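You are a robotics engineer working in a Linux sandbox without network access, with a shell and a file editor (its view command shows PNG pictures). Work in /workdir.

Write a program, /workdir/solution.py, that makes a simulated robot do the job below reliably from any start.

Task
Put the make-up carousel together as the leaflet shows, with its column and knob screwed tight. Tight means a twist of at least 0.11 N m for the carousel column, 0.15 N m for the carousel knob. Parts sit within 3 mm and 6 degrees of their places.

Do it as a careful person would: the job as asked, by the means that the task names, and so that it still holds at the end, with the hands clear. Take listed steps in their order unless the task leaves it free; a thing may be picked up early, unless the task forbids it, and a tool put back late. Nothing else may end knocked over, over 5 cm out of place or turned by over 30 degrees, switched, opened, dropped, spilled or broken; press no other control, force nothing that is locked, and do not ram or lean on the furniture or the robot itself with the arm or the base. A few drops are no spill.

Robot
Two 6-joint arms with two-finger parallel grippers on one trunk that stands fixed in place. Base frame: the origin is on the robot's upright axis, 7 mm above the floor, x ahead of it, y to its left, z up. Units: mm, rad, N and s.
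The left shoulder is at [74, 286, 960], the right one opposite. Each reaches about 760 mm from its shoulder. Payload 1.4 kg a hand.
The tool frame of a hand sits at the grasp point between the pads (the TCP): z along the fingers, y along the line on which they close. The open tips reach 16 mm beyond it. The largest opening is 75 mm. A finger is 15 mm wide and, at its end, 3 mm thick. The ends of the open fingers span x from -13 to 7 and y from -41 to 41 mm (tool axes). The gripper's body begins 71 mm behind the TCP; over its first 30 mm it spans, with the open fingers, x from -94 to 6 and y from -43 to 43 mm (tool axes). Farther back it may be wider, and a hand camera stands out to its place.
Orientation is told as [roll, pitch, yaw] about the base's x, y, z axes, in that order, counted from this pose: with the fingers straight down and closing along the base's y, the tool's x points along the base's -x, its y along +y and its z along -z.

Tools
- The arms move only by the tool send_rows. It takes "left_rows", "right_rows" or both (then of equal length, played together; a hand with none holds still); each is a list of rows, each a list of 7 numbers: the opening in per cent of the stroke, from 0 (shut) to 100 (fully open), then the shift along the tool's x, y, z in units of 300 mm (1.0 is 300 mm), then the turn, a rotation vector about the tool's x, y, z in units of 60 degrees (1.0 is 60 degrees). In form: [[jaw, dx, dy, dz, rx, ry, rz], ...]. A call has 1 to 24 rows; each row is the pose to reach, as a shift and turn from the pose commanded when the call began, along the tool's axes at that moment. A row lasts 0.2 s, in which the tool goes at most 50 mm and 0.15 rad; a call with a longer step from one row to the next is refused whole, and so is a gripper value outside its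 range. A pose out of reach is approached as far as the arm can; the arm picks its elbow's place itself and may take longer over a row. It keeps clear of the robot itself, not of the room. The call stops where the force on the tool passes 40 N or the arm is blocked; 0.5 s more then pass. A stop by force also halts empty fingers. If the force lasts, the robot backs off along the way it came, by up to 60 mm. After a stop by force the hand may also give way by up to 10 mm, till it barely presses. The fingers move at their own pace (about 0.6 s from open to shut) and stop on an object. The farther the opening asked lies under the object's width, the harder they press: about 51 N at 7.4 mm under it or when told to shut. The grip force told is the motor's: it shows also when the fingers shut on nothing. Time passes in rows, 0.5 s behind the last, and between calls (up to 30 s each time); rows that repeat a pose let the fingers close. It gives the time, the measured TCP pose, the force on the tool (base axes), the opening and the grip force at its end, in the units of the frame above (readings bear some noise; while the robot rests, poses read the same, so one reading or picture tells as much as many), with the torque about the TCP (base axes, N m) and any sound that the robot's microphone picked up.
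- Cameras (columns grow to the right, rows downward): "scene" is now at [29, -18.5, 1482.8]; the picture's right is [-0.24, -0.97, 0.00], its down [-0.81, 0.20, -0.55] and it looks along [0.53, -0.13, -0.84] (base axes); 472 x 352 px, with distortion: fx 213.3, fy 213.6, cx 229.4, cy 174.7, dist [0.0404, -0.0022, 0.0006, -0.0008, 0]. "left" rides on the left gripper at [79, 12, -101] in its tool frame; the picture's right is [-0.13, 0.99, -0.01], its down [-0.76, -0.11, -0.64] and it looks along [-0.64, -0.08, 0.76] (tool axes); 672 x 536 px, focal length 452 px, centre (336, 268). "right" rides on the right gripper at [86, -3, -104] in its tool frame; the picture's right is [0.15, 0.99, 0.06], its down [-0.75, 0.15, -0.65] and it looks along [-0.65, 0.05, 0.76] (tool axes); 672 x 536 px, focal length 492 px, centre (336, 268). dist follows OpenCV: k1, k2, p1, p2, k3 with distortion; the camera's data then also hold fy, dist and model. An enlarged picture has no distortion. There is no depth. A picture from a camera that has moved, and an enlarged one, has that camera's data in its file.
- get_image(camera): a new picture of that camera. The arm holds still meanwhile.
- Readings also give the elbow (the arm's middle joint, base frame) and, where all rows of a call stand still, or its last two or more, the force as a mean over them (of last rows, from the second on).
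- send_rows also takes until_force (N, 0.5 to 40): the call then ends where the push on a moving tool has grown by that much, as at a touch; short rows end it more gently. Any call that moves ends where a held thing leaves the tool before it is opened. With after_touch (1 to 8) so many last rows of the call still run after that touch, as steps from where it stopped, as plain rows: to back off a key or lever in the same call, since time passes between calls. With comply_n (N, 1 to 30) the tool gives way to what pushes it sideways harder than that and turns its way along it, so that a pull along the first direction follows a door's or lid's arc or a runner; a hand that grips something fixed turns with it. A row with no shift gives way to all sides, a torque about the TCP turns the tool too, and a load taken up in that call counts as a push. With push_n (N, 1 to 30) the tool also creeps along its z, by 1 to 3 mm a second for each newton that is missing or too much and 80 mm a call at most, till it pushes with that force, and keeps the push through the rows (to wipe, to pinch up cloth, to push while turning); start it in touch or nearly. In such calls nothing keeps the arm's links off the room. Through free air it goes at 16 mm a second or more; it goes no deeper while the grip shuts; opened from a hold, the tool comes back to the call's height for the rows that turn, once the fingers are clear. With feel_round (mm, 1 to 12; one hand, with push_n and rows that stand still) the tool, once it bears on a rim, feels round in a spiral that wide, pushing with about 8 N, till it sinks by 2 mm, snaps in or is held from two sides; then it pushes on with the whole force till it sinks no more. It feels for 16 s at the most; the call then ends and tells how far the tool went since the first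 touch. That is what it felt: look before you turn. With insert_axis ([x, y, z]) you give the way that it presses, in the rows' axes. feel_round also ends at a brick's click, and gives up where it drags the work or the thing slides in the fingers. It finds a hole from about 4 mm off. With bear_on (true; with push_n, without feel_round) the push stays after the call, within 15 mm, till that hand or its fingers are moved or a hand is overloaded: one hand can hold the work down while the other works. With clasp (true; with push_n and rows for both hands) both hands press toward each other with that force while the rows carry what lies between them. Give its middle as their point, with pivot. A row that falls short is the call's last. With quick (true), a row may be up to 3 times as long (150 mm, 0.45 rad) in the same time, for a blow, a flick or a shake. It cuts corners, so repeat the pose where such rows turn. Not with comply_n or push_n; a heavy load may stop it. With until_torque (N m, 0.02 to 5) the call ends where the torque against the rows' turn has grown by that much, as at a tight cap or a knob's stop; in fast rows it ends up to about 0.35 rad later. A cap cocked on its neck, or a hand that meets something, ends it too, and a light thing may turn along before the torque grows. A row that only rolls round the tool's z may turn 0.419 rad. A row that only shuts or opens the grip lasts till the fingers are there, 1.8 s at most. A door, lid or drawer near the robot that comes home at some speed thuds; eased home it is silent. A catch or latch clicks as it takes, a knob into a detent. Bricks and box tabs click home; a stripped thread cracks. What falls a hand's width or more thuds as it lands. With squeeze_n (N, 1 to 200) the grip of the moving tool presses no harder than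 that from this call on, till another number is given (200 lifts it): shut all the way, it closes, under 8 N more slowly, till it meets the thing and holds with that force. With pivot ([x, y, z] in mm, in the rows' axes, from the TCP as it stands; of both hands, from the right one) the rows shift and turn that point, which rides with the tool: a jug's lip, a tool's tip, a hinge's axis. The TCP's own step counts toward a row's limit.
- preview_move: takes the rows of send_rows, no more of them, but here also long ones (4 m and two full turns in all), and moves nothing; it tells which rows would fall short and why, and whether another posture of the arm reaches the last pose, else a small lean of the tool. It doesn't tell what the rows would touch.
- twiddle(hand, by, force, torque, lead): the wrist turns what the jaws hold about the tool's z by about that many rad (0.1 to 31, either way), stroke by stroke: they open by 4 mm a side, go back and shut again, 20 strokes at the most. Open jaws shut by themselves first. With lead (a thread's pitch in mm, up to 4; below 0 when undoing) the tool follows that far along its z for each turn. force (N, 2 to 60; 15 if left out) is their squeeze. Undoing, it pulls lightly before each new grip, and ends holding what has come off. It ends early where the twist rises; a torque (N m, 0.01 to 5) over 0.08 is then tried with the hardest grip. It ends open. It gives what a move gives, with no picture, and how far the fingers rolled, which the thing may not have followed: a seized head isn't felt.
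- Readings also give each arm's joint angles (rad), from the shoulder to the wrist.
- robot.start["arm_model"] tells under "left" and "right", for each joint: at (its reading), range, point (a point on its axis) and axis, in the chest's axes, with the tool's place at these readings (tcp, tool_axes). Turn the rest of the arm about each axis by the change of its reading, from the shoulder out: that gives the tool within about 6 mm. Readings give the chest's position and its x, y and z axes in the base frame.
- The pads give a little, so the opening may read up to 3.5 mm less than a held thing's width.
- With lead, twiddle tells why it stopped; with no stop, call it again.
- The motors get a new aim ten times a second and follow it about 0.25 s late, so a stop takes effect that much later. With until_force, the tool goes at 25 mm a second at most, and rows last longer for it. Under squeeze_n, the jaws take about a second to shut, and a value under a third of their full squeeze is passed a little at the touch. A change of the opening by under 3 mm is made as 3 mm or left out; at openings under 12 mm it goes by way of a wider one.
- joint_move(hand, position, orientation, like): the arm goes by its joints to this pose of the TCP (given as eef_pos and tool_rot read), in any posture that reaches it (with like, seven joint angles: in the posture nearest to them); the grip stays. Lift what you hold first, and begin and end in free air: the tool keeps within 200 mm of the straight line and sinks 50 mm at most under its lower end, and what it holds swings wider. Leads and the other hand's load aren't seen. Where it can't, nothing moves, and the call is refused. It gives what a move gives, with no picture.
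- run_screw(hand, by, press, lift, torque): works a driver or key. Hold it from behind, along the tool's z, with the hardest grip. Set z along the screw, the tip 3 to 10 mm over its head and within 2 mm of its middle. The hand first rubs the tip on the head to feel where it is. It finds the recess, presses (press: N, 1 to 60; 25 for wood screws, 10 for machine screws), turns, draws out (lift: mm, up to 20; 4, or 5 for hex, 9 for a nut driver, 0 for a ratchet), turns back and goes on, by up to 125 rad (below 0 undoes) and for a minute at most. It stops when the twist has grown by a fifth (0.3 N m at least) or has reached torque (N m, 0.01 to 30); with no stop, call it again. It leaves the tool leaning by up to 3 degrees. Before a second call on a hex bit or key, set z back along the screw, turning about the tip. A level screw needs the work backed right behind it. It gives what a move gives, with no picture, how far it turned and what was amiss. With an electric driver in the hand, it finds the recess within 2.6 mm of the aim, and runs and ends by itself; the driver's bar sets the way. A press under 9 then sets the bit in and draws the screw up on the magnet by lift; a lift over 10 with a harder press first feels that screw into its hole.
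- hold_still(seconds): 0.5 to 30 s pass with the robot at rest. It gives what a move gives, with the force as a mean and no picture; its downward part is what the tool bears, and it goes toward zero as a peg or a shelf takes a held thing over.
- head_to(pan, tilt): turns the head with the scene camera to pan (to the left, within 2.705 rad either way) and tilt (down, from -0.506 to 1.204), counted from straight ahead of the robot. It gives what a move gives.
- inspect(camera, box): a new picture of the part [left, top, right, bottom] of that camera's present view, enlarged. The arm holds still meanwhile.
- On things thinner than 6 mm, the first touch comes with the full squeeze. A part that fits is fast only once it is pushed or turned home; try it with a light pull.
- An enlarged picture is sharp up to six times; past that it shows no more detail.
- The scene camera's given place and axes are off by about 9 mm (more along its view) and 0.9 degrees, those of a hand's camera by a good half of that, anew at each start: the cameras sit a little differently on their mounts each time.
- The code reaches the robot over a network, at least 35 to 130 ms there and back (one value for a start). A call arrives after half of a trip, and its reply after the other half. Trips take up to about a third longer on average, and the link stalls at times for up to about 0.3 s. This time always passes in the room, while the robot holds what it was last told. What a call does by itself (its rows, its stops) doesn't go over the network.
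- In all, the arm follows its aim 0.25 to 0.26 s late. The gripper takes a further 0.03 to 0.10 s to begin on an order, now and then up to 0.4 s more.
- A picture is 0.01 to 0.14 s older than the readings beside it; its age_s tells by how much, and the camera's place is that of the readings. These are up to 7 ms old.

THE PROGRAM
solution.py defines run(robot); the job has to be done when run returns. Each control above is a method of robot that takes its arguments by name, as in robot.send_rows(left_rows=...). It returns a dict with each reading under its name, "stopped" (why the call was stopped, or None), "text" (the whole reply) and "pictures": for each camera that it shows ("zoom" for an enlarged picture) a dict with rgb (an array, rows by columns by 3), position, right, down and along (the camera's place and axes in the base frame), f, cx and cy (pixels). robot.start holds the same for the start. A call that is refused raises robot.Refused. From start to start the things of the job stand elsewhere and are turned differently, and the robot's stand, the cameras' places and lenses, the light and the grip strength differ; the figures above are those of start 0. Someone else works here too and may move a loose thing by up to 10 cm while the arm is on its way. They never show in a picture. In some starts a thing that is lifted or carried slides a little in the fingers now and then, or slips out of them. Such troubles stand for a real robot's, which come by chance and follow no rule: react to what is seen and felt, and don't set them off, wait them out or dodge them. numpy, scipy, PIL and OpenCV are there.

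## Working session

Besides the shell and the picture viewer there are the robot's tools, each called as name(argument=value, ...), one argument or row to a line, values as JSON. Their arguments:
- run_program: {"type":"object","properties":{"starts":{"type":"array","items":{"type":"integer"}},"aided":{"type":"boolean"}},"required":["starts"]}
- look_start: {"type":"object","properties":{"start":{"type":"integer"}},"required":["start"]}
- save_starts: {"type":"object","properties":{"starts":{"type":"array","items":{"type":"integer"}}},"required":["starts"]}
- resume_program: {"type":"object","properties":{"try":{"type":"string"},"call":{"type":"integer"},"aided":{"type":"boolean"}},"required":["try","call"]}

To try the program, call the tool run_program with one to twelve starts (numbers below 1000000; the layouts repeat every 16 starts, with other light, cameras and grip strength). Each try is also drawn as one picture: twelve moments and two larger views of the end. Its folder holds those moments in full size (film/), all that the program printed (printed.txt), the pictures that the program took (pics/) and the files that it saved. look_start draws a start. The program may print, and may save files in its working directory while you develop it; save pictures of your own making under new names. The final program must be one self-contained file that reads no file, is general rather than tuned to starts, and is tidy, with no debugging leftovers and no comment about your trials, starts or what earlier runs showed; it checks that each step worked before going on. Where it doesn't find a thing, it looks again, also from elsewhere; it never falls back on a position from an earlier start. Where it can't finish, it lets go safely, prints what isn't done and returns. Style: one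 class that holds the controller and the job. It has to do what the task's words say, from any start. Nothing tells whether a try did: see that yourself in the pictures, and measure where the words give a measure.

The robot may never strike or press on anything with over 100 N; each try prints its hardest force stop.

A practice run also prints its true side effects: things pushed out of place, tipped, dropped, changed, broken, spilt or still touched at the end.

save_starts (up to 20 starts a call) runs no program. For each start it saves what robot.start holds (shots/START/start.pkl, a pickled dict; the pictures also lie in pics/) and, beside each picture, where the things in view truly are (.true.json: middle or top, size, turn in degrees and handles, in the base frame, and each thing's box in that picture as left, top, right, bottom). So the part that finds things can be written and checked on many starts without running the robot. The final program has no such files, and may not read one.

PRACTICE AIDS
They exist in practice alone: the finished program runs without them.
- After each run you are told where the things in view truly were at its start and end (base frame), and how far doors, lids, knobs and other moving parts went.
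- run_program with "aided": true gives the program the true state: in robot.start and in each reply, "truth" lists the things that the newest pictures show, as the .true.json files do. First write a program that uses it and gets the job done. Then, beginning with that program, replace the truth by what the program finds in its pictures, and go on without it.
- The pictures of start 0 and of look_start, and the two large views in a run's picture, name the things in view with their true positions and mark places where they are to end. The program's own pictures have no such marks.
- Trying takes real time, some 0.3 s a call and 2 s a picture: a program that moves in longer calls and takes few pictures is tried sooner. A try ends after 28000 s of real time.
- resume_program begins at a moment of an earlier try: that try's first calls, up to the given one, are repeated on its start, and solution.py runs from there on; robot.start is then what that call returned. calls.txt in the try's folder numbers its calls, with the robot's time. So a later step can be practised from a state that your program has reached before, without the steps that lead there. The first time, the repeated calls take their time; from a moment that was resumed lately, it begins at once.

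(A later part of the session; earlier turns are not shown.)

run_program(
  starts=[188,189,190,191,192,193,194,195,196,197,198,199],
)

```text
start 188: the program ran to its end; ended at 1375 s after 1022 calls; force stops 0; side effects: none; picture: runs/050_start188/film.png
truly, at the start (base frame, mm): carousel foot middle [561.0, -117.0, 759.0], turned -78.0 degrees; ball ring middle [674.0, -199.0, 740.0], turned 128.0 degrees; lower carousel tier middle [643.0, 121.0, 759.0], turned -8.0 degrees; carousel divider middle [431.0, -300.0, 768.0], turned -5.0 degrees; carousel divider middle [423.0, -344.0, 768.0], turned 176.0 degrees; carousel divider middle [428.0, -381.0, 768.0], turned 169.0 degrees; carousel divider middle [422.0, -400.0, 768.0], turned -6.0 degrees; carousel divider middle [423.0, -421.0, 768.0], turned 179.0 degrees; carousel divider middle [416.0, -467.0, 768.0], turned -5.0 degrees; upper carousel tier middle [594.0, -335.0, 745.0], turned 98.0 degrees; brush cup middle [431.0, 123.0, 765.0], turned -122.0 degrees; brush cup middle [572.0, 288.0, 765.0], turned 68.0 degrees; brush cup middle [477.0, 292.0, 765.0], turned -80.0 degrees; carousel column middle [445.0, 58.0, 750.0], turned 149.0 degrees; carousel knob middle [679.0, -91.0, 748.0], turned -143.0 degrees; pink gift box right front ear middle [308.0, -684.0, 736.0], turned to -0.0 degrees (shut 90.0, open 0.0)
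truly, at the end (base frame, mm): lower carousel tier middle [408.0, -140.0, 783.0], turned -36.0 degrees; carousel divider middle [364.0, -108.0, 788.0], turned -36.0 degrees; carousel divider middle [403.0, -194.0, 788.0], turned -96.0 degrees; carousel divider middle [358.0, -162.0, 788.0], turned 24.0 degrees; carousel divider middle [413.0, -86.0, 788.0], turned -95.0 degrees; upper carousel tier middle [407.0, -139.0, 890.0], turned 84.0 degrees; brush cup middle [360.0, -134.0, 913.0], turned -32.0 degrees; brush cup middle [425.0, -181.0, 913.0], turned -35.0 degrees; brush cup middle [435.0, -101.0, 913.0], turned 120.0 degrees; carousel knob middle [408.0, -140.0, 910.0], turned 128.0 degrees; pink gift box right front ear middle [308.0, -684.0, 736.0], turned to -0.0 degrees (shut 90.0, open 0.0); boxed mascara middle [402.0, -551.0, 745.0], turned -14.0 degrees; pink gift box right side middle [288.0, -789.0, 736.0], turned to 0.0 degrees (shut 90.0, open 0.0); pink gift box inner wall middle [428.0, -648.0, 736.0], turned to -0.0 degrees (shut 90.0, open 0.0); pink gift box wall top middle [423.0, -676.0, 736.0], turned to -0.0 degrees (shut 90.0, open 0.0); pink gift box front wall middle [418.0, -704.0, 736.0], turned to -0.0 degrees (shut 90.0, open 0.0)
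truly, parts that move: pink gift box right front ear turns from 90 (shut) to 0 (open) degrees: -0 at the start, -0 to -0 on the way, -0 at the end; pink gift box right side turns from 90 (shut) to 0 (open) degrees: 0 at the start, 0 to 0 on the way, 0 at the end; pink gift box inner wall turns from 90 (shut) to 0 (open) degrees: -0 at the start, -0 to -0 on the way, -0 at the end; pink gift box wall top turns from 90 (shut) to 0 (open) degrees: -0 at the start, -0 to -0 on the way, -0 at the end; pink gift box front wall turns from 90 (shut) to 0 (open) degrees: -0 at the start, -0 to -0 on the way, -0 at the end
The carousel is built.

start 189: the program ran to its end; ended at 1399 s after 1084 calls; force stops 0; side effects: none; picture: runs/050_start189/film.png
truly, at the start (base frame, mm): carousel foot middle [624.0, -129.0, 768.0], turned 154.0 degrees; ball ring middle [484.0, -98.0, 749.0], turned 78.0 degrees; lower carousel tier middle [664.0, 157.0, 768.0], turned 28.0 degrees; carousel divider middle [362.0, -252.0, 777.0], turned -4.0 degrees; carousel divider middle [352.0, -302.0, 777.0], turned 171.0 degrees; carousel divider middle [358.0, -336.0, 777.0], turned 169.0 degrees; carousel divider middle [355.0, -357.0, 777.0], turned 176.0 degrees; carousel divider middle [333.0, -379.0, 777.0], turned -179.0 degrees; carousel divider middle [350.0, -427.0, 777.0], turned -4.0 degrees; upper carousel tier middle [568.0, -357.0, 753.0], turned -29.0 degrees; brush cup middle [518.0, 5.0, 774.0], turned -75.0 degrees; brush cup middle [411.0, 163.0, 774.0], turned -144.0 degrees; brush cup middle [464.0, 221.0, 774.0], turned -86.0 degrees; carousel column middle [429.0, -190.0, 759.0], turned 0.0 degrees; carousel knob middle [435.0, 289.0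, 757.0], turned 142.0 degrees; divider holder middle [356.0, -340.0, 754.0], turned -94.0 degrees
truly, at the end (base frame, mm): lower carousel tier middle [414.0, -118.0, 794.0], turned 28.0 degrees; carousel divider middle [416.0, -62.0, 799.0], turned 89.0 degrees; carousel divider middle [413.0, -175.0, 799.0], turned -92.0 degrees; carousel divider middle [366.0, -88.0, 799.0], turned 148.0 degrees; carousel divider middle [365.0, -145.0, 799.0], turned -151.0 degrees; upper carousel tier middle [414.0, -118.0, 904.0], turned -32.0 degrees; brush cup middle [440.0, -78.0, 929.0], turned -36.0 degrees; brush cup middle [437.0, -161.0, 929.0], turned -131.0 degrees; brush cup middle [366.0, -115.0, 929.0], turned -26.0 degrees; carousel knob middle [414.0, -118.0, 926.0], turned 110.0 degrees; pink gift box right front ear middle [314.0, -687.0, 745.0], turned to -0.0 degrees (shut 90.0, open 0.0); boxed mascara middle [407.0, -516.0, 753.0], turned -25.0 degrees; pink gift box right side middle [296.0, -793.0, 745.0], turned to 0.0 degrees (shut 90.0, open 0.0); pink gift box inner wall middle [434.0, -649.0, 745.0], turned to -0.0 degrees (shut 90.0, open 0.0); divider holder middle [356.0, -340.0, 754.0], turned -94.0 degrees; pink gift box wall top middle [429.0, -677.0, 745.0], turned to -0.0 degrees (shut 90.0, open 0.0)
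truly, parts that move: pink gift box right front ear turns from 90 (shut) to 0 (open) degrees: -0 at the start, -0 to -0 on the way, -0 at the end; pink gift box right side turns from 90 (shut) to 0 (open) degrees: 0 at the start, 0 to 0 on the way, 0 at the end; pink gift box inner wall turns from 90 (shut) to 0 (open) degrees: -0 at the start, -0 to -0 on the way, -0 at the end; pink gift box wall top turns from 90 (shut) to 0 (open) degrees: -0 at the start, -0 to -0 on the way, -0 at the end
The carousel is built.

start 190: the program ran to its end; ended at 1538 s after 1112 calls; force stops 0; side effects: none; picture: runs/050_start190/film.png
truly, at the start (base frame, mm): carousel foot middle [560.0, 164.0, 753.0], turned -12.0 degrees; ball ring middle [477.0, 16.0, 736.0], turned 5.0 degrees; lower carousel tier middle [498.0, 441.0, 753.0], turned 95.0 degrees; carousel divider middle [486.0, -101.0, 761.0], turned -148.0 degrees; carousel divider middle [498.0, -127.0, 761.0], turned -145.0 degrees; carousel divider middle [487.0, -170.0, 761.0], turned -149.0 degrees; carousel divider middle [527.0, -206.0, 761.0], turned -149.0 degrees; carousel divider middle [548.0, -235.0, 761.0], turned -155.0 degrees; carousel divider middle [564.0, -249.0, 761.0], turned 32.0 degrees; upper carousel tier middle [679.0, -76.0, 740.0], turned 170.0 degrees; brush cup middle [361.0, 213.0, 759.0], turned 153.0 degrees; brush cup middle [297.0, 353.0, 759.0], turned 172.0 degrees; brush cup middle [338.0, 454.0, 759.0], turned -16.0 degrees; carousel column middle [392.0, -45.0, 743.0], turned -164.0 degrees; carousel knob middle [563.0, 284.0, 743.0], turned 167.0 degrees; pink gift box right front ear middle [579.0, -509.0, 732.0], turned to -0.0 degrees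 (shut 90.0, open 0.0)
truly, at the end (base frame, mm): lower carousel tier middle [424.0, 83.0, 776.0], turned 25.0 degrees; carousel divider middle [377.0, 62.0, 781.0], turned -155.0 degrees; carousel divider middle [419.0, 32.0, 781.0], turned -95.0 degrees; carousel divider middle [428.0, 135.0, 781.0], turned -95.0 degrees; carousel divider middle [381.0, 113.0, 781.0], turned 145.0 degrees; upper carousel tier middle [423.0, 84.0, 877.0], turned -94.0 degrees; brush cup middle [399.0, 47.0, 900.0], turned 127.0 degrees; brush cup middle [467.0, 80.0, 900.0], turned -179.0 degrees; brush cup middle [405.0, 124.0, 900.0], turned -33.0 degrees; carousel knob middle [424.0, 83.0, 896.0], turned 158.0 degrees; bamboo tray middle [182.0, 823.0, 747.0], turned -31.0 degrees
truly, parts that move: pink gift box right front ear turns from 90 (shut) to 0 (open) degrees: -0 at the start, -0 to -0 on the way, -0 at the end
Trouble: the cup isn't where it should be.
The carousel is built.

start 191: the program ran to its end; ended at 1333 s after 1029 calls; force stops 0; side effects: none; picture: runs/050_start191/film.png
truly, at the start (base frame, mm): carousel foot middle [569.0, -68.0, 771.0], turned 163.0 degrees; ball ring middle [341.0, -261.0, 753.0], turned 75.0 degrees; lower carousel tier middle [629.0, 177.0, 771.0], turned 3.0 degrees; carousel divider middle [435.0, -290.0, 780.0], turned -19.0 degrees; carousel divider middle [440.0, -312.0, 780.0], turned 156.0 degrees; carousel divider middle [409.0, -362.0, 780.0], turned 165.0 degrees; carousel divider middle [396.0, -375.0, 780.0], turned 163.0 degrees; carousel divider middle [373.0, -426.0, 780.0], turned 166.0 degrees; carousel divider middle [380.0, -448.0, 780.0], turned -19.0 degrees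; upper carousel tier middle [578.0, -357.0, 757.0], turned -157.0 degrees; brush cup middle [505.0, 308.0, 777.0], turned 57.0 degrees; brush cup middle [431.0, 55.0, 777.0], turned 111.0 degrees; brush cup middle [591.0, 56.0, 777.0], turned -34.0 degrees; carousel column middle [532.0, -178.0, 762.0], turned 160.0 degrees; carousel knob middle [400.0, -58.0, 761.0], turned 13.0 degrees; divider holder middle [407.0, -369.0, 758.0], turned -109.0 degrees
truly, at the end (base frame, mm): lower carousel tier middle [416.0, -120.0, 796.0], turned -34.0 degrees; carousel divider middle [412.0, -174.0, 801.0], turned -94.0 degrees; carousel divider middle [371.0, -89.0, 801.0], turned 146.0 degrees; carousel divider middle [367.0, -144.0, 801.0], turned -154.0 degrees; carousel divider middle [420.0, -66.0, 801.0], turned 86.0 degrees; upper carousel tier middle [416.0, -120.0, 901.0], turned -96.0 degrees; brush cup middle [462.0, -124.0, 925.0], turned -19.0 degrees; brush cup middle [389.0, -158.0, 925.0], turned 89.0 degrees; brush cup middle [396.0, -78.0, 925.0], turned -43.0 degrees; carousel knob middle [416.0, -120.0, 922.0], turned 37.0 degrees; pink gift box right front ear middle [301.0, -648.0, 749.0], turned to -0.0 degrees (shut 90.0, open 0.0); boxed mascara middle [364.0, -522.0, 757.0], turned -29.0 degrees; pink gift box right side middle [279.0, -754.0, 749.0], turned to 0.0 degrees (shut 90.0, open 0.0); pink gift box inner wall middle [422.0, -616.0, 749.0], turned to -0.0 degrees (shut 90.0, open 0.0); pink gift box wall top middle [416.0, -643.0, 749.0], turned to -0.0 degrees (shut 90.0, open 0.0); pink gift box front wall middle [410.0, -672.0, 749.0], turned to -0.0 degrees (shut 90.0, open 0.0)
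truly, parts that move: pink gift box right front ear turns from 90 (shut) to 0 (open) degrees: -0 at the start, -0 to -0 on the way, -0 at the end; pink gift box right side turns from 90 (shut) to 0 (open) degrees: 0 at the start, 0 to 0 on the way, 0 at the end; pink gift box inner wall turns from 90 (shut) to 0 (open) degrees: -0 at the start, -0 to -0 on the way, -0 at the end; pink gift box wall top turns from 90 (shut) to 0 (open) degrees: -0 at the start, -0 to -0 on the way, -0 at the end; pink gift box front wall turns from 90 (shut) to 0 (open) degrees: -0 at the start, -0 to -0 on the way, -0 at the end
Trouble: the divider has moved.
The carousel is built.

start 192: the program ran to its end; ended at 1291 s after 921 calls; force stops 0; side effects: spin knob on the floor; picture: runs/050_start192/film.png
truly, at the start (base frame, mm): carousel foot middle [601.0, -100.0, 759.0], turned -175.0 degrees; ball ring middle [451.0, -197.0, 739.0], turned 116.0 degrees; lower carousel tier middle [639.0, 126.0, 759.0], turned 135.0 degrees; carousel divider middle [396.0, -267.0, 769.0], turned 165.0 degrees; carousel divider middle [401.0, -326.0, 769.0], turned 161.0 degrees; carousel divider middle [392.0, -351.0, 769.0], turned 167.0 degrees; carousel divider middle [390.0, -373.0, 769.0], turned 159.0 degrees; carousel divider middle [375.0, -421.0, 769.0], turned 167.0 degrees; carousel divider middle [368.0, -445.0, 769.0], turned 158.0 degrees; upper carousel tier middle [632.0, -409.0, 744.0], turned -130.0 degrees; brush cup middle [476.0, -48.0, 765.0], turned -19.0 degrees; brush cup middle [422.0, 77.0, 765.0], turned -4.0 degrees; brush cup middle [440.0, 255.0, 765.0], turned -122.0 degrees; carousel column middle [598.0, -259.0, 749.0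], turned -162.0 degrees; carousel knob middle [423.0, 18.0, 748.0], turned 19.0 degrees; pink gift box right front ear middle [362.0, -744.0, 735.0], turned to -0.0 degrees (shut 90.0, open 0.0)
truly, at the end (base frame, mm): lower carousel tier middle [432.0, -123.0, 786.0], turned 86.0 degrees; carousel divider middle [382.0, -91.0, 791.0], turned 146.0 degrees; carousel divider middle [428.0, -183.0, 791.0], turned -94.0 degrees; carousel divider middle [436.0, -65.0, 791.0], turned -93.0 degrees; carousel divider middle [379.0, -149.0, 791.0], turned -154.0 degrees; upper carousel tier middle [432.0, -123.0, 901.0], turned -153.0 degrees; brush cup middle [489.0, -379.0, 765.0], turned -19.0 degrees; brush cup middle [453.0, 154.0, 765.0], turned -124.0 degrees; brush cup middle [440.0, 255.0, 765.0], turned -122.0 degrees; pink gift box right front ear middle [362.0, -744.0, 735.0], turned to -0.0 degrees (shut 90.0, open 0.0); boxed mascara middle [450.0, -611.0, 743.0], turned -6.0 degrees; divider holder middle [388.0, -368.0, 745.0], turned -104.0 degrees; bamboo tray middle [447.0, 643.0, 749.0], turned -51.0 degrees; pink gift box inner wall middle [479.0, -698.0, 735.0], turned to -0.0 degrees (shut 90.0, open 0.0); pink gift box right side middle [351.0, -851.0, 735.0], turned to 0.0 degrees (shut 90.0, open 0.0); hair towel middle [247.0, 920.0, 766.0], its own corners [[131.0, 965.0, 736.0], [262.0, 929.0, 736.0], [297.0, 824.0, 736.0], [213.0, 1018.0, 737.0]], 18% lying open
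truly, parts that move: pink gift box right front ear turns from 90 (shut) to 0 (open) degrees: -0 at the start, -0 to -0 on the way, -0 at the end; pink gift box inner wall turns from 90 (shut) to 0 (open) degrees: -0 at the start, -0 to -0 on the way, -0 at the end; pink gift box right side turns from 90 (shut) to 0 (open) degrees: 0 at the start, 0 to 0 on the way, 0 at the end
Trouble: the right arm was stopped: stopped in row 4 (right hand): the held thing left the tool; the commanded pose is now the measured one.
Trouble: a knob is nowhere to be seen.
Trouble: the knob isn't where it should be.
Trouble: the knob isn't as it seemed.
Trouble: the fingers missed the knob.
Trouble: the fingers missed the knob.
Not done: fitting the knob, tightening the knob, fitting the cup, fitting the cup, fitting the cup.

start 193: the program ran to its end; ended at 1554 s after 1234 calls; force stops 0; side effects: none; picture: runs/050_start193/film.png
truly, at the start (base frame, mm): carousel foot middle [661.0, -243.0, 761.0], turned -126.0 degrees; ball ring middle [475.0, -212.0, 741.0], turned -7.0 degrees; lower carousel tier middle [736.0, -22.0, 761.0], turned -45.0 degrees; carousel divider middle [394.0, -397.0, 771.0], turned 18.0 degrees; carousel divider middle [405.0, -432.0, 771.0], turned 18.0 degrees; carousel divider middle [416.0, -466.0, 771.0], turned 18.0 degrees; carousel divider middle [424.0, -486.0, 771.0], turned -155.0 degrees; carousel divider middle [449.0, -547.0, 771.0], turned -167.0 degrees; carousel divider middle [461.0, -580.0, 771.0], turned -150.0 degrees; upper carousel tier middle [661.0, -488.0, 746.0], turned 175.0 degrees; brush cup middle [495.0, -18.0, 767.0], turned 115.0 degrees; brush cup middle [552.0, 4.0, 767.0], turned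 70.0 degrees; brush cup middle [538.0, 95.0, 767.0], turned -62.0 degrees; carousel column middle [471.0, -89.0, 751.0], turned 121.0 degrees; carousel knob middle [582.0, 145.0, 750.0], turned 128.0 degrees; divider holder middle [422.0, -484.0, 747.0], turned -72.0 degrees
truly, at the end (base frame, mm): carousel foot middle [487.0, -66.0, 761.0], turned -125.0 degrees; lower carousel tier middle [487.0, -66.0, 788.0], turned -34.0 degrees; carousel divider middle [491.0, -7.0, 793.0], turned 86.0 degrees; carousel divider middle [540.0, -41.0, 793.0], turned 26.0 degrees; carousel divider middle [535.0, -99.0, 793.0], turned -34.0 degrees; carousel divider middle [482.0, -125.0, 793.0], turned -94.0 degrees; carousel divider middle [437.0, -32.0, 793.0], turned 146.0 degrees; carousel divider middle [434.0, -92.0, 793.0], turned -154.0 degrees; upper carousel tier middle [487.0, -66.0, 903.0], turned -155.0 degrees; brush cup middle [508.0, -111.0, 929.0], turned 49.0 degrees; brush cup middle [516.0, -24.0, 929.0], turned 118.0 degrees; brush cup middle [436.0, -62.0, 929.0], turned -39.0 degrees; carousel column middle [487.0, -66.0, 858.0], turned 166.0 degrees; carousel knob middle [487.0, -66.0, 925.0], turned -4.0 degrees; boxed mascara middle [401.0, -634.0, 746.0], turned -38.0 degrees; divider holder middle [421.0, -480.0, 747.0], turned -72.0 degrees
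Trouble: the fingers don't get to the lower tier.
The carousel is built.

start 194: the program ran to its end; ended at 1357 s after 1008 calls; force stops 0; side effects: none; picture: runs/050_start194/film.png
truly, at the start (base frame, mm): carousel foot middle [461.0, -151.0, 767.0], turned 79.0 degrees; ball ring middle [481.0, -508.0, 749.0], turned 175.0 degrees; lower carousel tier middle [718.0, -5.0, 767.0], turned 172.0 degrees; carousel divider middle [462.0, -337.0, 775.0], turned 143.0 degrees; carousel divider middle [430.0, -351.0, 775.0], turned 137.0 degrees; carousel divider middle [446.0, -392.0, 775.0], turned 163.0 degrees; carousel divider middle [420.0, -423.0, 775.0], turned 156.0 degrees; carousel divider middle [377.0, -434.0, 775.0], turned 146.0 degrees; carousel divider middle [383.0, -473.0, 775.0], turned 145.0 degrees; upper carousel tier middle [632.0, -348.0, 753.0], turned 124.0 degrees; brush cup middle [473.0, 228.0, 772.0], turned 115.0 degrees; brush cup middle [582.0, 19.0, 772.0], turned -142.0 degrees; brush cup middle [585.0, 204.0, 772.0], turned -152.0 degrees; carousel column middle [558.0, 146.0, 758.0], turned 10.0 degrees; carousel knob middle [445.0, -26.0, 757.0], turned -133.0 degrees; divider holder middle [416.0, -415.0, 754.0], turned -122.0 degrees
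truly, at the end (base frame, mm): lower carousel tier middle [447.0, -109.0, 790.0], turned -93.0 degrees; carousel divider middle [444.0, -162.0, 795.0], turned -93.0 degrees; carousel divider middle [400.0, -133.0, 795.0], turned -153.0 degrees; carousel divider middle [450.0, -57.0, 795.0], turned -93.0 degrees; carousel divider middle [402.0, -81.0, 795.0], turned 147.0 degrees; upper carousel tier middle [447.0, -109.0, 893.0], turned 146.0 degrees; brush cup middle [427.0, -68.0, 916.0], turned 61.0 degrees; brush cup middle [491.0, -112.0, 916.0], turned -172.0 degrees; brush cup middle [422.0, -146.0, 916.0], turned -161.0 degrees; carousel knob middle [447.0, -109.0, 913.0], turned 128.0 degrees; pink gift box right front ear middle [330.0, -747.0, 745.0], turned to -0.0 degrees (shut 90.0, open 0.0); boxed mascara middle [441.0, -576.0, 755.0], turned 1.0 degrees; divider holder middle [414.0, -416.0, 754.0], turned -122.0 degrees; pink gift box inner wall middle [451.0, -711.0, 745.0], turned to -0.0 degrees (shut 90.0, open 0.0); pink gift box right side middle [311.0, -853.0, 745.0], turned to 0.0 degrees (shut 90.0, open 0.0); pink gift box wall top middle [446.0, -739.0, 745.0], turned to -0.0 degrees (shut 90.0, open 0.0)
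truly, parts that move: pink gift box inner wall turns from 90 (shut) to 0 (open) degrees: -0 at the start, -0 to -0 on the way, -0 at the end; pink gift box right front ear turns from 90 (shut) to 0 (open) degrees: -0 at the start, -0 to -0 on the way, -0 at the end; pink gift box right side turns from 90 (shut) to 0 (open) degrees: 0 at the start, 0 to 0 on the way, 0 at the end; pink gift box wall top turns from 90 (shut) to 0 (open) degrees: -0 at the start, -0 to -0 on the way, -0 at the end
The carousel is built.

start 195: the program ran to its end; ended at 1373 s after 1013 calls; force stops 0; side effects: none; picture: runs/050_start195/film.png
truly, at the start (base frame, mm): carousel foot middle [509.0, -73.0, 769.0], turned 44.0 degrees; ball ring middle [504.0, -256.0, 751.0], turned -180.0 degrees; lower carousel tier middle [590.0, 285.0, 769.0], turned -83.0 degrees; carousel divider middle [364.0, -214.0, 778.0], turned 0.0 degrees; carousel divider middle [378.0, -235.0, 778.0], turned -179.0 degrees; carousel divider middle [360.0, -260.0, 778.0], turned -177.0 degrees; carousel divider middle [361.0, -286.0, 778.0], turned -5.0 degrees; carousel divider middle [368.0, -344.0, 778.0], turned -177.0 degrees; carousel divider middle [372.0, -379.0, 778.0], turned 172.0 degrees; upper carousel tier middle [708.0, -316.0, 755.0], turned -25.0 degrees; brush cup middle [374.0, 274.0, 775.0], turned 3.0 degrees; brush cup middle [450.0, 119.0, 775.0], turned 42.0 degrees; brush cup middle [439.0, 359.0, 775.0], turned -117.0 degrees; carousel column middle [693.0, 6.0, 760.0], turned 86.0 degrees; carousel knob middle [392.0, 96.0, 759.0], turned -12.0 degrees; divider holder middle [379.0, -284.0, 756.0], turned -89.0 degrees
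truly, at the end (base frame, mm): lower carousel tier middle [413.0, -76.0, 793.0], turned -34.0 degrees; carousel divider middle [416.0, -23.0, 798.0], turned -93.0 degrees; carousel divider middle [365.0, -100.0, 798.0], turned 26.0 degrees; carousel divider middle [409.0, -129.0, 798.0], turned -94.0 degrees; carousel divider middle [369.0, -46.0, 798.0], turned 146.0 degrees; upper carousel tier middle [413.0, -76.0, 897.0], turned 86.0 degrees; brush cup middle [367.0, -72.0, 921.0], turned 43.0 degrees; brush cup middle [438.0, -37.0, 921.0], turned 84.0 degrees; brush cup middle [433.0, -116.0, 921.0], turned 90.0 degrees; carousel knob middle [413.0, -76.0, 918.0], turned -154.0 degrees; pink gift box right front ear middle [370.0, -637.0, 747.0], turned to -0.0 degrees (shut 90.0, open 0.0); pink gift box right side middle [361.0, -744.0, 747.0], turned to 0.0 degrees (shut 90.0, open 0.0); boxed mascara middle [434.0, -462.0, 756.0], turned -32.0 degrees; bamboo tray middle [417.0, 752.0, 763.0], turned -49.0 degrees; pink gift box inner wall middle [485.0, -588.0, 747.0], turned to -0.0 degrees (shut 90.0, open 0.0); pink gift box wall top middle [483.0, -616.0, 747.0], turned to -0.0 degrees (shut 90.0, open 0.0)
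truly, parts that move: pink gift box right front ear turns from 90 (shut) to 0 (open) degrees: -0 at the start, -0 to -0 on the way, -0 at the end; pink gift box right side turns from 90 (shut) to 0 (open) degrees: 0 at the start, 0 to 0 on the way, 0 at the end; pink gift box inner wall turns from 90 (shut) to 0 (open) degrees: -0 at the start, -0 to -0 on the way, -0 at the end; pink gift box wall top turns from 90 (shut) to 0 (open) degrees: -0 at the start, -0 to -0 on the way, -0 at the end
Trouble: the ring isn't where it should be.
The carousel is built.

start 196: the program ran to its end; ended at 1474 s after 1141 calls; force stops 0; side effects: none; picture: runs/050_start196/film.png
truly, at the start (base frame, mm): carousel foot middle [605.0, 53.0, 755.0], turned 85.0 degrees; ball ring middle [435.0, 123.0, 737.0], turned 119.0 degrees; lower carousel tier middle [562.0, 310.0, 755.0], turned -38.0 degrees; carousel divider middle [463.0, -171.0, 764.0], turned -159.0 degrees; carousel divider middle [486.0, -205.0, 764.0], turned -154.0 degrees; carousel divider middle [502.0, -230.0, 764.0], turned -157.0 degrees; carousel divider middle [511.0, -258.0, 764.0], turned -162.0 degrees; carousel divider middle [505.0, -302.0, 764.0], turned -163.0 degrees; carousel divider middle [530.0, -325.0, 764.0], turned -163.0 degrees; upper carousel tier middle [732.0, -174.0, 742.0], turned -132.0 degrees; brush cup middle [415.0, 202.0, 761.0], turned 166.0 degrees; brush cup middle [359.0, 390.0, 761.0], turned -112.0 degrees; brush cup middle [370.0, 458.0, 761.0], turned -2.0 degrees; carousel column middle [429.0, -78.0, 746.0], turned -10.0 degrees; carousel knob middle [432.0, 59.0, 745.0], turned -97.0 degrees; pink gift box right front ear middle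 [526.0, -538.0, 733.0], turned to -0.0 degrees (shut 90.0, open 0.0)
truly, at the end (base frame, mm): lower carousel tier middle [460.0, -33.0, 780.0], turned -153.0 degrees; carousel divider middle [462.0, 20.0, 784.0], turned -92.0 degrees; carousel divider middle [413.0, -58.0, 784.0], turned -153.0 degrees; carousel divider middle [415.0, -4.0, 784.0], turned 147.0 degrees; carousel divider middle [457.0, -87.0, 784.0], turned -93.0 degrees; upper carousel tier middle [460.0, -34.0, 884.0], turned -93.0 degrees; brush cup middle [439.0, 6.0, 908.0], turned -122.0 degrees; brush cup middle [435.0, -72.0, 908.0], turned -99.0 degrees; brush cup middle [507.0, -36.0, 908.0], turned -171.0 degrees; carousel knob middle [460.0, -33.0, 904.0], turned -134.0 degrees; bamboo tray middle [284.0, 830.0, 749.0], turned -37.0 degrees; pink gift box right front ear middle [526.0, -538.0, 733.0], turned to -0.0 degrees (shut 90.0, open 0.0); pink gift box right side middle [540.0, -645.0, 733.0], turned to 0.0 degrees (shut 90.0, open 0.0)
truly, parts that move: pink gift box right front ear turns from 90 (shut) to 0 (open) degrees: -0 at the start, -0 to -0 on the way, -0 at the end; pink gift box right side turns from 90 (shut) to 0 (open) degrees: 0 at the start, 0 to 0 on the way, 0 at the end
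The carousel is built.

start 197: the program ran to its end; ended at 1457 s after 1088 calls; force stops 0; side effects: none; picture: runs/050_start197/film.png
truly, at the start (base frame, mm): carousel foot middle [524.0, 145.0, 764.0], turned -95.0 degrees; ball ring middle [410.0, 78.0, 745.0], turned -147.0 degrees; lower carousel tier middle [571.0, 388.0, 764.0], turned 5.0 degrees; carousel divider middle [444.0, -117.0, 773.0], turned 9.0 degrees; carousel divider middle [437.0, -163.0, 773.0], turned 178.0 degrees; carousel divider middle [455.0, -184.0, 773.0], turned -171.0 degrees; carousel divider middle [437.0, -206.0, 773.0], turned -178.0 degrees; carousel divider middle [465.0, -252.0, 773.0], turned -171.0 degrees; carousel divider middle [446.0, -271.0, 773.0], turned -172.0 degrees; upper carousel tier middle [644.0, -82.0, 750.0], turned 176.0 degrees; brush cup middle [695.0, 95.0, 770.0], turned 24.0 degrees; brush cup middle [371.0, 197.0, 770.0], turned -68.0 degrees; brush cup middle [416.0, 265.0, 770.0], turned -59.0 degrees; carousel column middle [682.0, 214.0, 755.0], turned 141.0 degrees; carousel knob middle [516.0, -42.0, 754.0], turned 7.0 degrees; pink gift box right front ear middle [539.0, -543.0, 741.0], turned to -0.0 degrees (shut 90.0, open 0.0)
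truly, at the end (base frame, mm): lower carousel tier middle [432.0, 63.0, 789.0], turned 86.0 degrees; carousel divider middle [386.0, 94.0, 794.0], turned -34.0 degrees; carousel divider middle [436.0, 118.0, 794.0], turned -94.0 degrees; carousel divider middle [383.0, 38.0, 794.0], turned -154.0 degrees; carousel divider middle [429.0, 6.0, 794.0], turned -93.0 degrees; upper carousel tier middle [433.0, 62.0, 898.0], turned -153.0 degrees; brush cup middle [454.0, 21.0, 922.0], turned -7.0 degrees; brush cup middle [385.0, 66.0, 922.0], turned -162.0 degrees; brush cup middle [459.0, 103.0, 922.0], turned -39.0 degrees; carousel knob middle [432.0, 63.0, 919.0], turned 171.0 degrees; bamboo tray middle [242.0, 814.0, 757.0], turned -35.0 degrees
truly, parts that move: pink gift box right front ear turns from 90 (shut) to 0 (open) degrees: -0 at the start, -0 to -0 on the way, -0 at the end
Trouble: the right arm fell short.
The carousel is built.

start 198: the program ran to its end; ended at 1453 s after 1141 calls; force stops 0; side effects: none; picture: runs/050_start198/film.png
truly, at the start (base frame, mm): carousel foot middle [530.0, -2.0, 757.0], turned -29.0 degrees; ball ring middle [728.0, 77.0, 737.0], turned 0.0 degrees; lower carousel tier middle [646.0, 286.0, 757.0], turned -75.0 degrees; carousel divider middle [468.0, -185.0, 767.0], turned 177.0 degrees; carousel divider middle [449.0, -222.0, 767.0], turned -178.0 degrees; carousel divider middle [441.0, -271.0, 767.0], turned 175.0 degrees; carousel divider middle [436.0, -293.0, 767.0], turned 178.0 degrees; carousel divider middle [430.0, -353.0, 767.0], turned 175.0 degrees; carousel divider middle [431.0, -380.0, 767.0], turned -5.0 degrees; upper carousel tier middle [741.0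, -314.0, 742.0], turned 117.0 degrees; brush cup middle [452.0, 310.0, 763.0], turned 91.0 degrees; brush cup middle [470.0, 225.0, 763.0], turned 162.0 degrees; brush cup middle [397.0, 395.0, 763.0], turned 123.0 degrees; carousel column middle [653.0, -145.0, 747.0], turned -1.0 degrees; carousel knob middle [378.0, 122.0, 746.0], turned -45.0 degrees; divider holder middle [439.0, -289.0, 743.0], turned -95.0 degrees
truly, at the end (base frame, mm): lower carousel tier middle [441.0, -61.0, 784.0], turned -94.0 degrees; carousel divider middle [437.0, -120.0, 789.0], turned -94.0 degrees; carousel divider middle [446.0, -1.0, 789.0], turned -94.0 degrees; carousel divider middle [388.0, -87.0, 789.0], turned -154.0 degrees; carousel divider middle [392.0, -27.0, 789.0], turned 146.0 degrees; upper carousel tier middle [442.0, -60.0, 900.0], turned -155.0 degrees; brush cup middle [463.0, -107.0, 926.0], turned -21.0 degrees; brush cup middle [472.0, -19.0, 926.0], turned -143.0 degrees; brush cup middle [391.0, -56.0, 926.0], turned 162.0 degrees; carousel knob middle [441.0, -61.0, 923.0], turned -28.0 degrees; pink gift box right front ear middle [439.0, -617.0, 732.0], turned to -0.0 degrees (shut 90.0, open 0.0); bamboo tray middle [367.0, 771.0, 747.0], turned -44.0 degrees; pink gift box right side middle [440.0, -724.0, 732.0], turned to 0.0 degrees (shut 90.0, open 0.0); boxed mascara middle [492.0, -422.0, 741.0], turned 35.0 degrees
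truly, parts that move: pink gift box right front ear turns from 90 (shut) to 0 (open) degrees: -0 at the start, -0 to -0 on the way, -0 at the end; pink gift box right side turns from 90 (shut) to 0 (open) degrees: 0 at the start, 0 to 0 on the way, 0 at the end
Trouble: the left arm was stopped: stopped in row 5 (left hand): the held thing left the tool; the commanded pose is now the measured one.
The carousel is built.

start 199: the program ran to its end; ended at 1371 s after 1030 calls; force stops 0; side effects: none; picture: runs/050_start199/film.png
truly, at the start (base frame, mm): carousel foot middle [675.0, -159.0, 766.0], turned 88.0 degrees; ball ring middle [449.0, -200.0, 747.0], turned -110.0 degrees; lower carousel tier middle [643.0, 90.0, 766.0], turned -92.0 degrees; carousel divider middle [448.0, -298.0, 776.0], turned 167.0 degrees; carousel divider middle [430.0, -344.0, 776.0], turned 178.0 degrees; carousel divider middle [432.0, -367.0, 776.0], turned 167.0 degrees; carousel divider middle [422.0, -387.0, 776.0], turned 170.0 degrees; carousel divider middle [416.0, -421.0, 776.0], turned -9.0 degrees; carousel divider middle [409.0, -471.0, 776.0], turned -13.0 degrees; upper carousel tier middle [597.0, -381.0, 752.0], turned -3.0 degrees; brush cup middle [565.0, 200.0, 772.0], turned 25.0 degrees; brush cup middle [471.0, 54.0, 772.0], turned 27.0 degrees; brush cup middle [406.0, 108.0, 772.0], turned -128.0 degrees; carousel column middle [469.0, -115.0, 757.0], turned -71.0 degrees; carousel knob middle [479.0, 138.0, 755.0], turned -154.0 degrees; divider holder middle [428.0, -384.0, 753.0], turned -103.0 degrees
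truly, at the end (base frame, mm): lower carousel tier middle [468.0, -88.0, 792.0], turned -89.0 degrees; carousel divider middle [417.0, -59.0, 798.0], turned 151.0 degrees; carousel divider middle [467.0, -30.0, 798.0], turned -89.0 degrees; carousel divider middle [418.0, -117.0, 798.0], turned -149.0 degrees; carousel divider middle [469.0, -146.0, 798.0], turned 91.0 degrees; upper carousel tier middle [467.0, -88.0, 904.0], turned 28.0 degrees; brush cup middle [443.0, -44.0, 929.0], turned 24.0 degrees; brush cup middle [516.0, -90.0, 929.0], turned 101.0 degrees; brush cup middle [440.0, -130.0, 929.0], turned -69.0 degrees; carousel knob middle [468.0, -88.0, 926.0], turned -22.0 degrees; bamboo tray middle [425.0, 607.0, 758.0], turned -47.0 degrees; boxed mascara middle [446.0, -599.0, 751.0], turned -52.0 degrees; hair towel middle [206.0, 870.0, 774.0], its own corners [[87.0, 906.0, 744.0], [221.0, 879.0, 744.0], [262.0, 777.0, 744.0], [165.0, 965.0, 745.0]], 18% lying open; divider holder middle [428.0, -384.0, 753.0], turned -103.0 degrees; pink gift box right front ear middle [435.0, -783.0, 743.0], turned to -0.0 degrees (shut 90.0, open 0.0)
truly, parts that move: pink gift box right front ear turns from 90 (shut) to 0 (open) degrees: -0 at the start, -0 to -0 on the way, -0 at the end
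The carousel is built.
```

```bash
cd /workdir && cp solution.py tmp/solution_050.py
ls runs/050_start192 runs/050_start192/pics | head -12; grep -n -i "left the tool" runs/050_start192/calls.txt | cut -c1-200; head -c 600 runs/050_start192/calls.txt; cat tools/tq.sh; cat tools/pv.py
```

```text
runs/050_start192:
calls.txt
film
film.png
pics
printed.txt
solution.py

runs/050_start192/pics:
000_left.json
000_left.png
000_right.json
1 1.3 s head_to
2 4.0 s send_rows
3 6.8 s send_rows
4 6.9 s inspect
5 7.0 s inspect
6 7.0 s inspect
7 7.1 s inspect
8 7.2 s inspect
9 7.2 s inspect
10 15.9 s send_rows
11 16.0 s get_image
12 21.2 s send_rows
13 21.2 s get_image
14 26.7 s send_rows
15 28.7 s send_rows
16 28.8 s get_image
17 33.1 s send_rows
18 33.2 s get_image
19 38.9 s send_rows
20 44.2 s send_rows
21 44.3 s get_image
22 47.0 s send_rows
23 47.1 s get_image
24 50.0 s send_rows
25 53.6 s send_rows
26 53.7 s get_image
27 59.4 s send_rows
28 60.2 s send_rows
29 60.3 s get_image
30 65.9 s send_rows
31 71.3 s send_rows
32 72.4 s se#!/bin/sh
# last twist readings of each run_down
for d in /workdir/runs/$1_start*; do awk -v s=${d##*start} '/run_down/{k=$5;on=1;t=""} on&&$3=="sweep"{t=$5} on&&/check_seat/{o=o" "k":"t;on=0} END{printf "%s%s | ",s,o}' $d/log.txt; done; echo
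"""montage of a run's own pictures: pv.py run start cols width n n n ... -> tmp/a.png"""
import sys,glob,cv2,numpy as np
r,s,c,w=sys.argv[1:5]; c=int(c); w=int(w); ims=[]
for n in sys.argv[5:]:
    f=glob.glob(f'/workdir/runs/{r}_start{s}/pics/{int(n):03d}_*.png')[0]
    i=cv2.resize(cv2.imread(f),(w,int(w*.77)),interpolation=cv2.INTER_AREA); cv2.putText(i,f.split('/')[-1][:-4],(4,16),0,.55,(255,255,0),2); ims.append(i)
while len(ims)%c: ims.append(ims[0]*0)
cv2.imwrite('/workdir/tmp/a.png',np.vstack([np.hstack(ims[k:k+c]) for k in range(0,len(ims),c)]))
```

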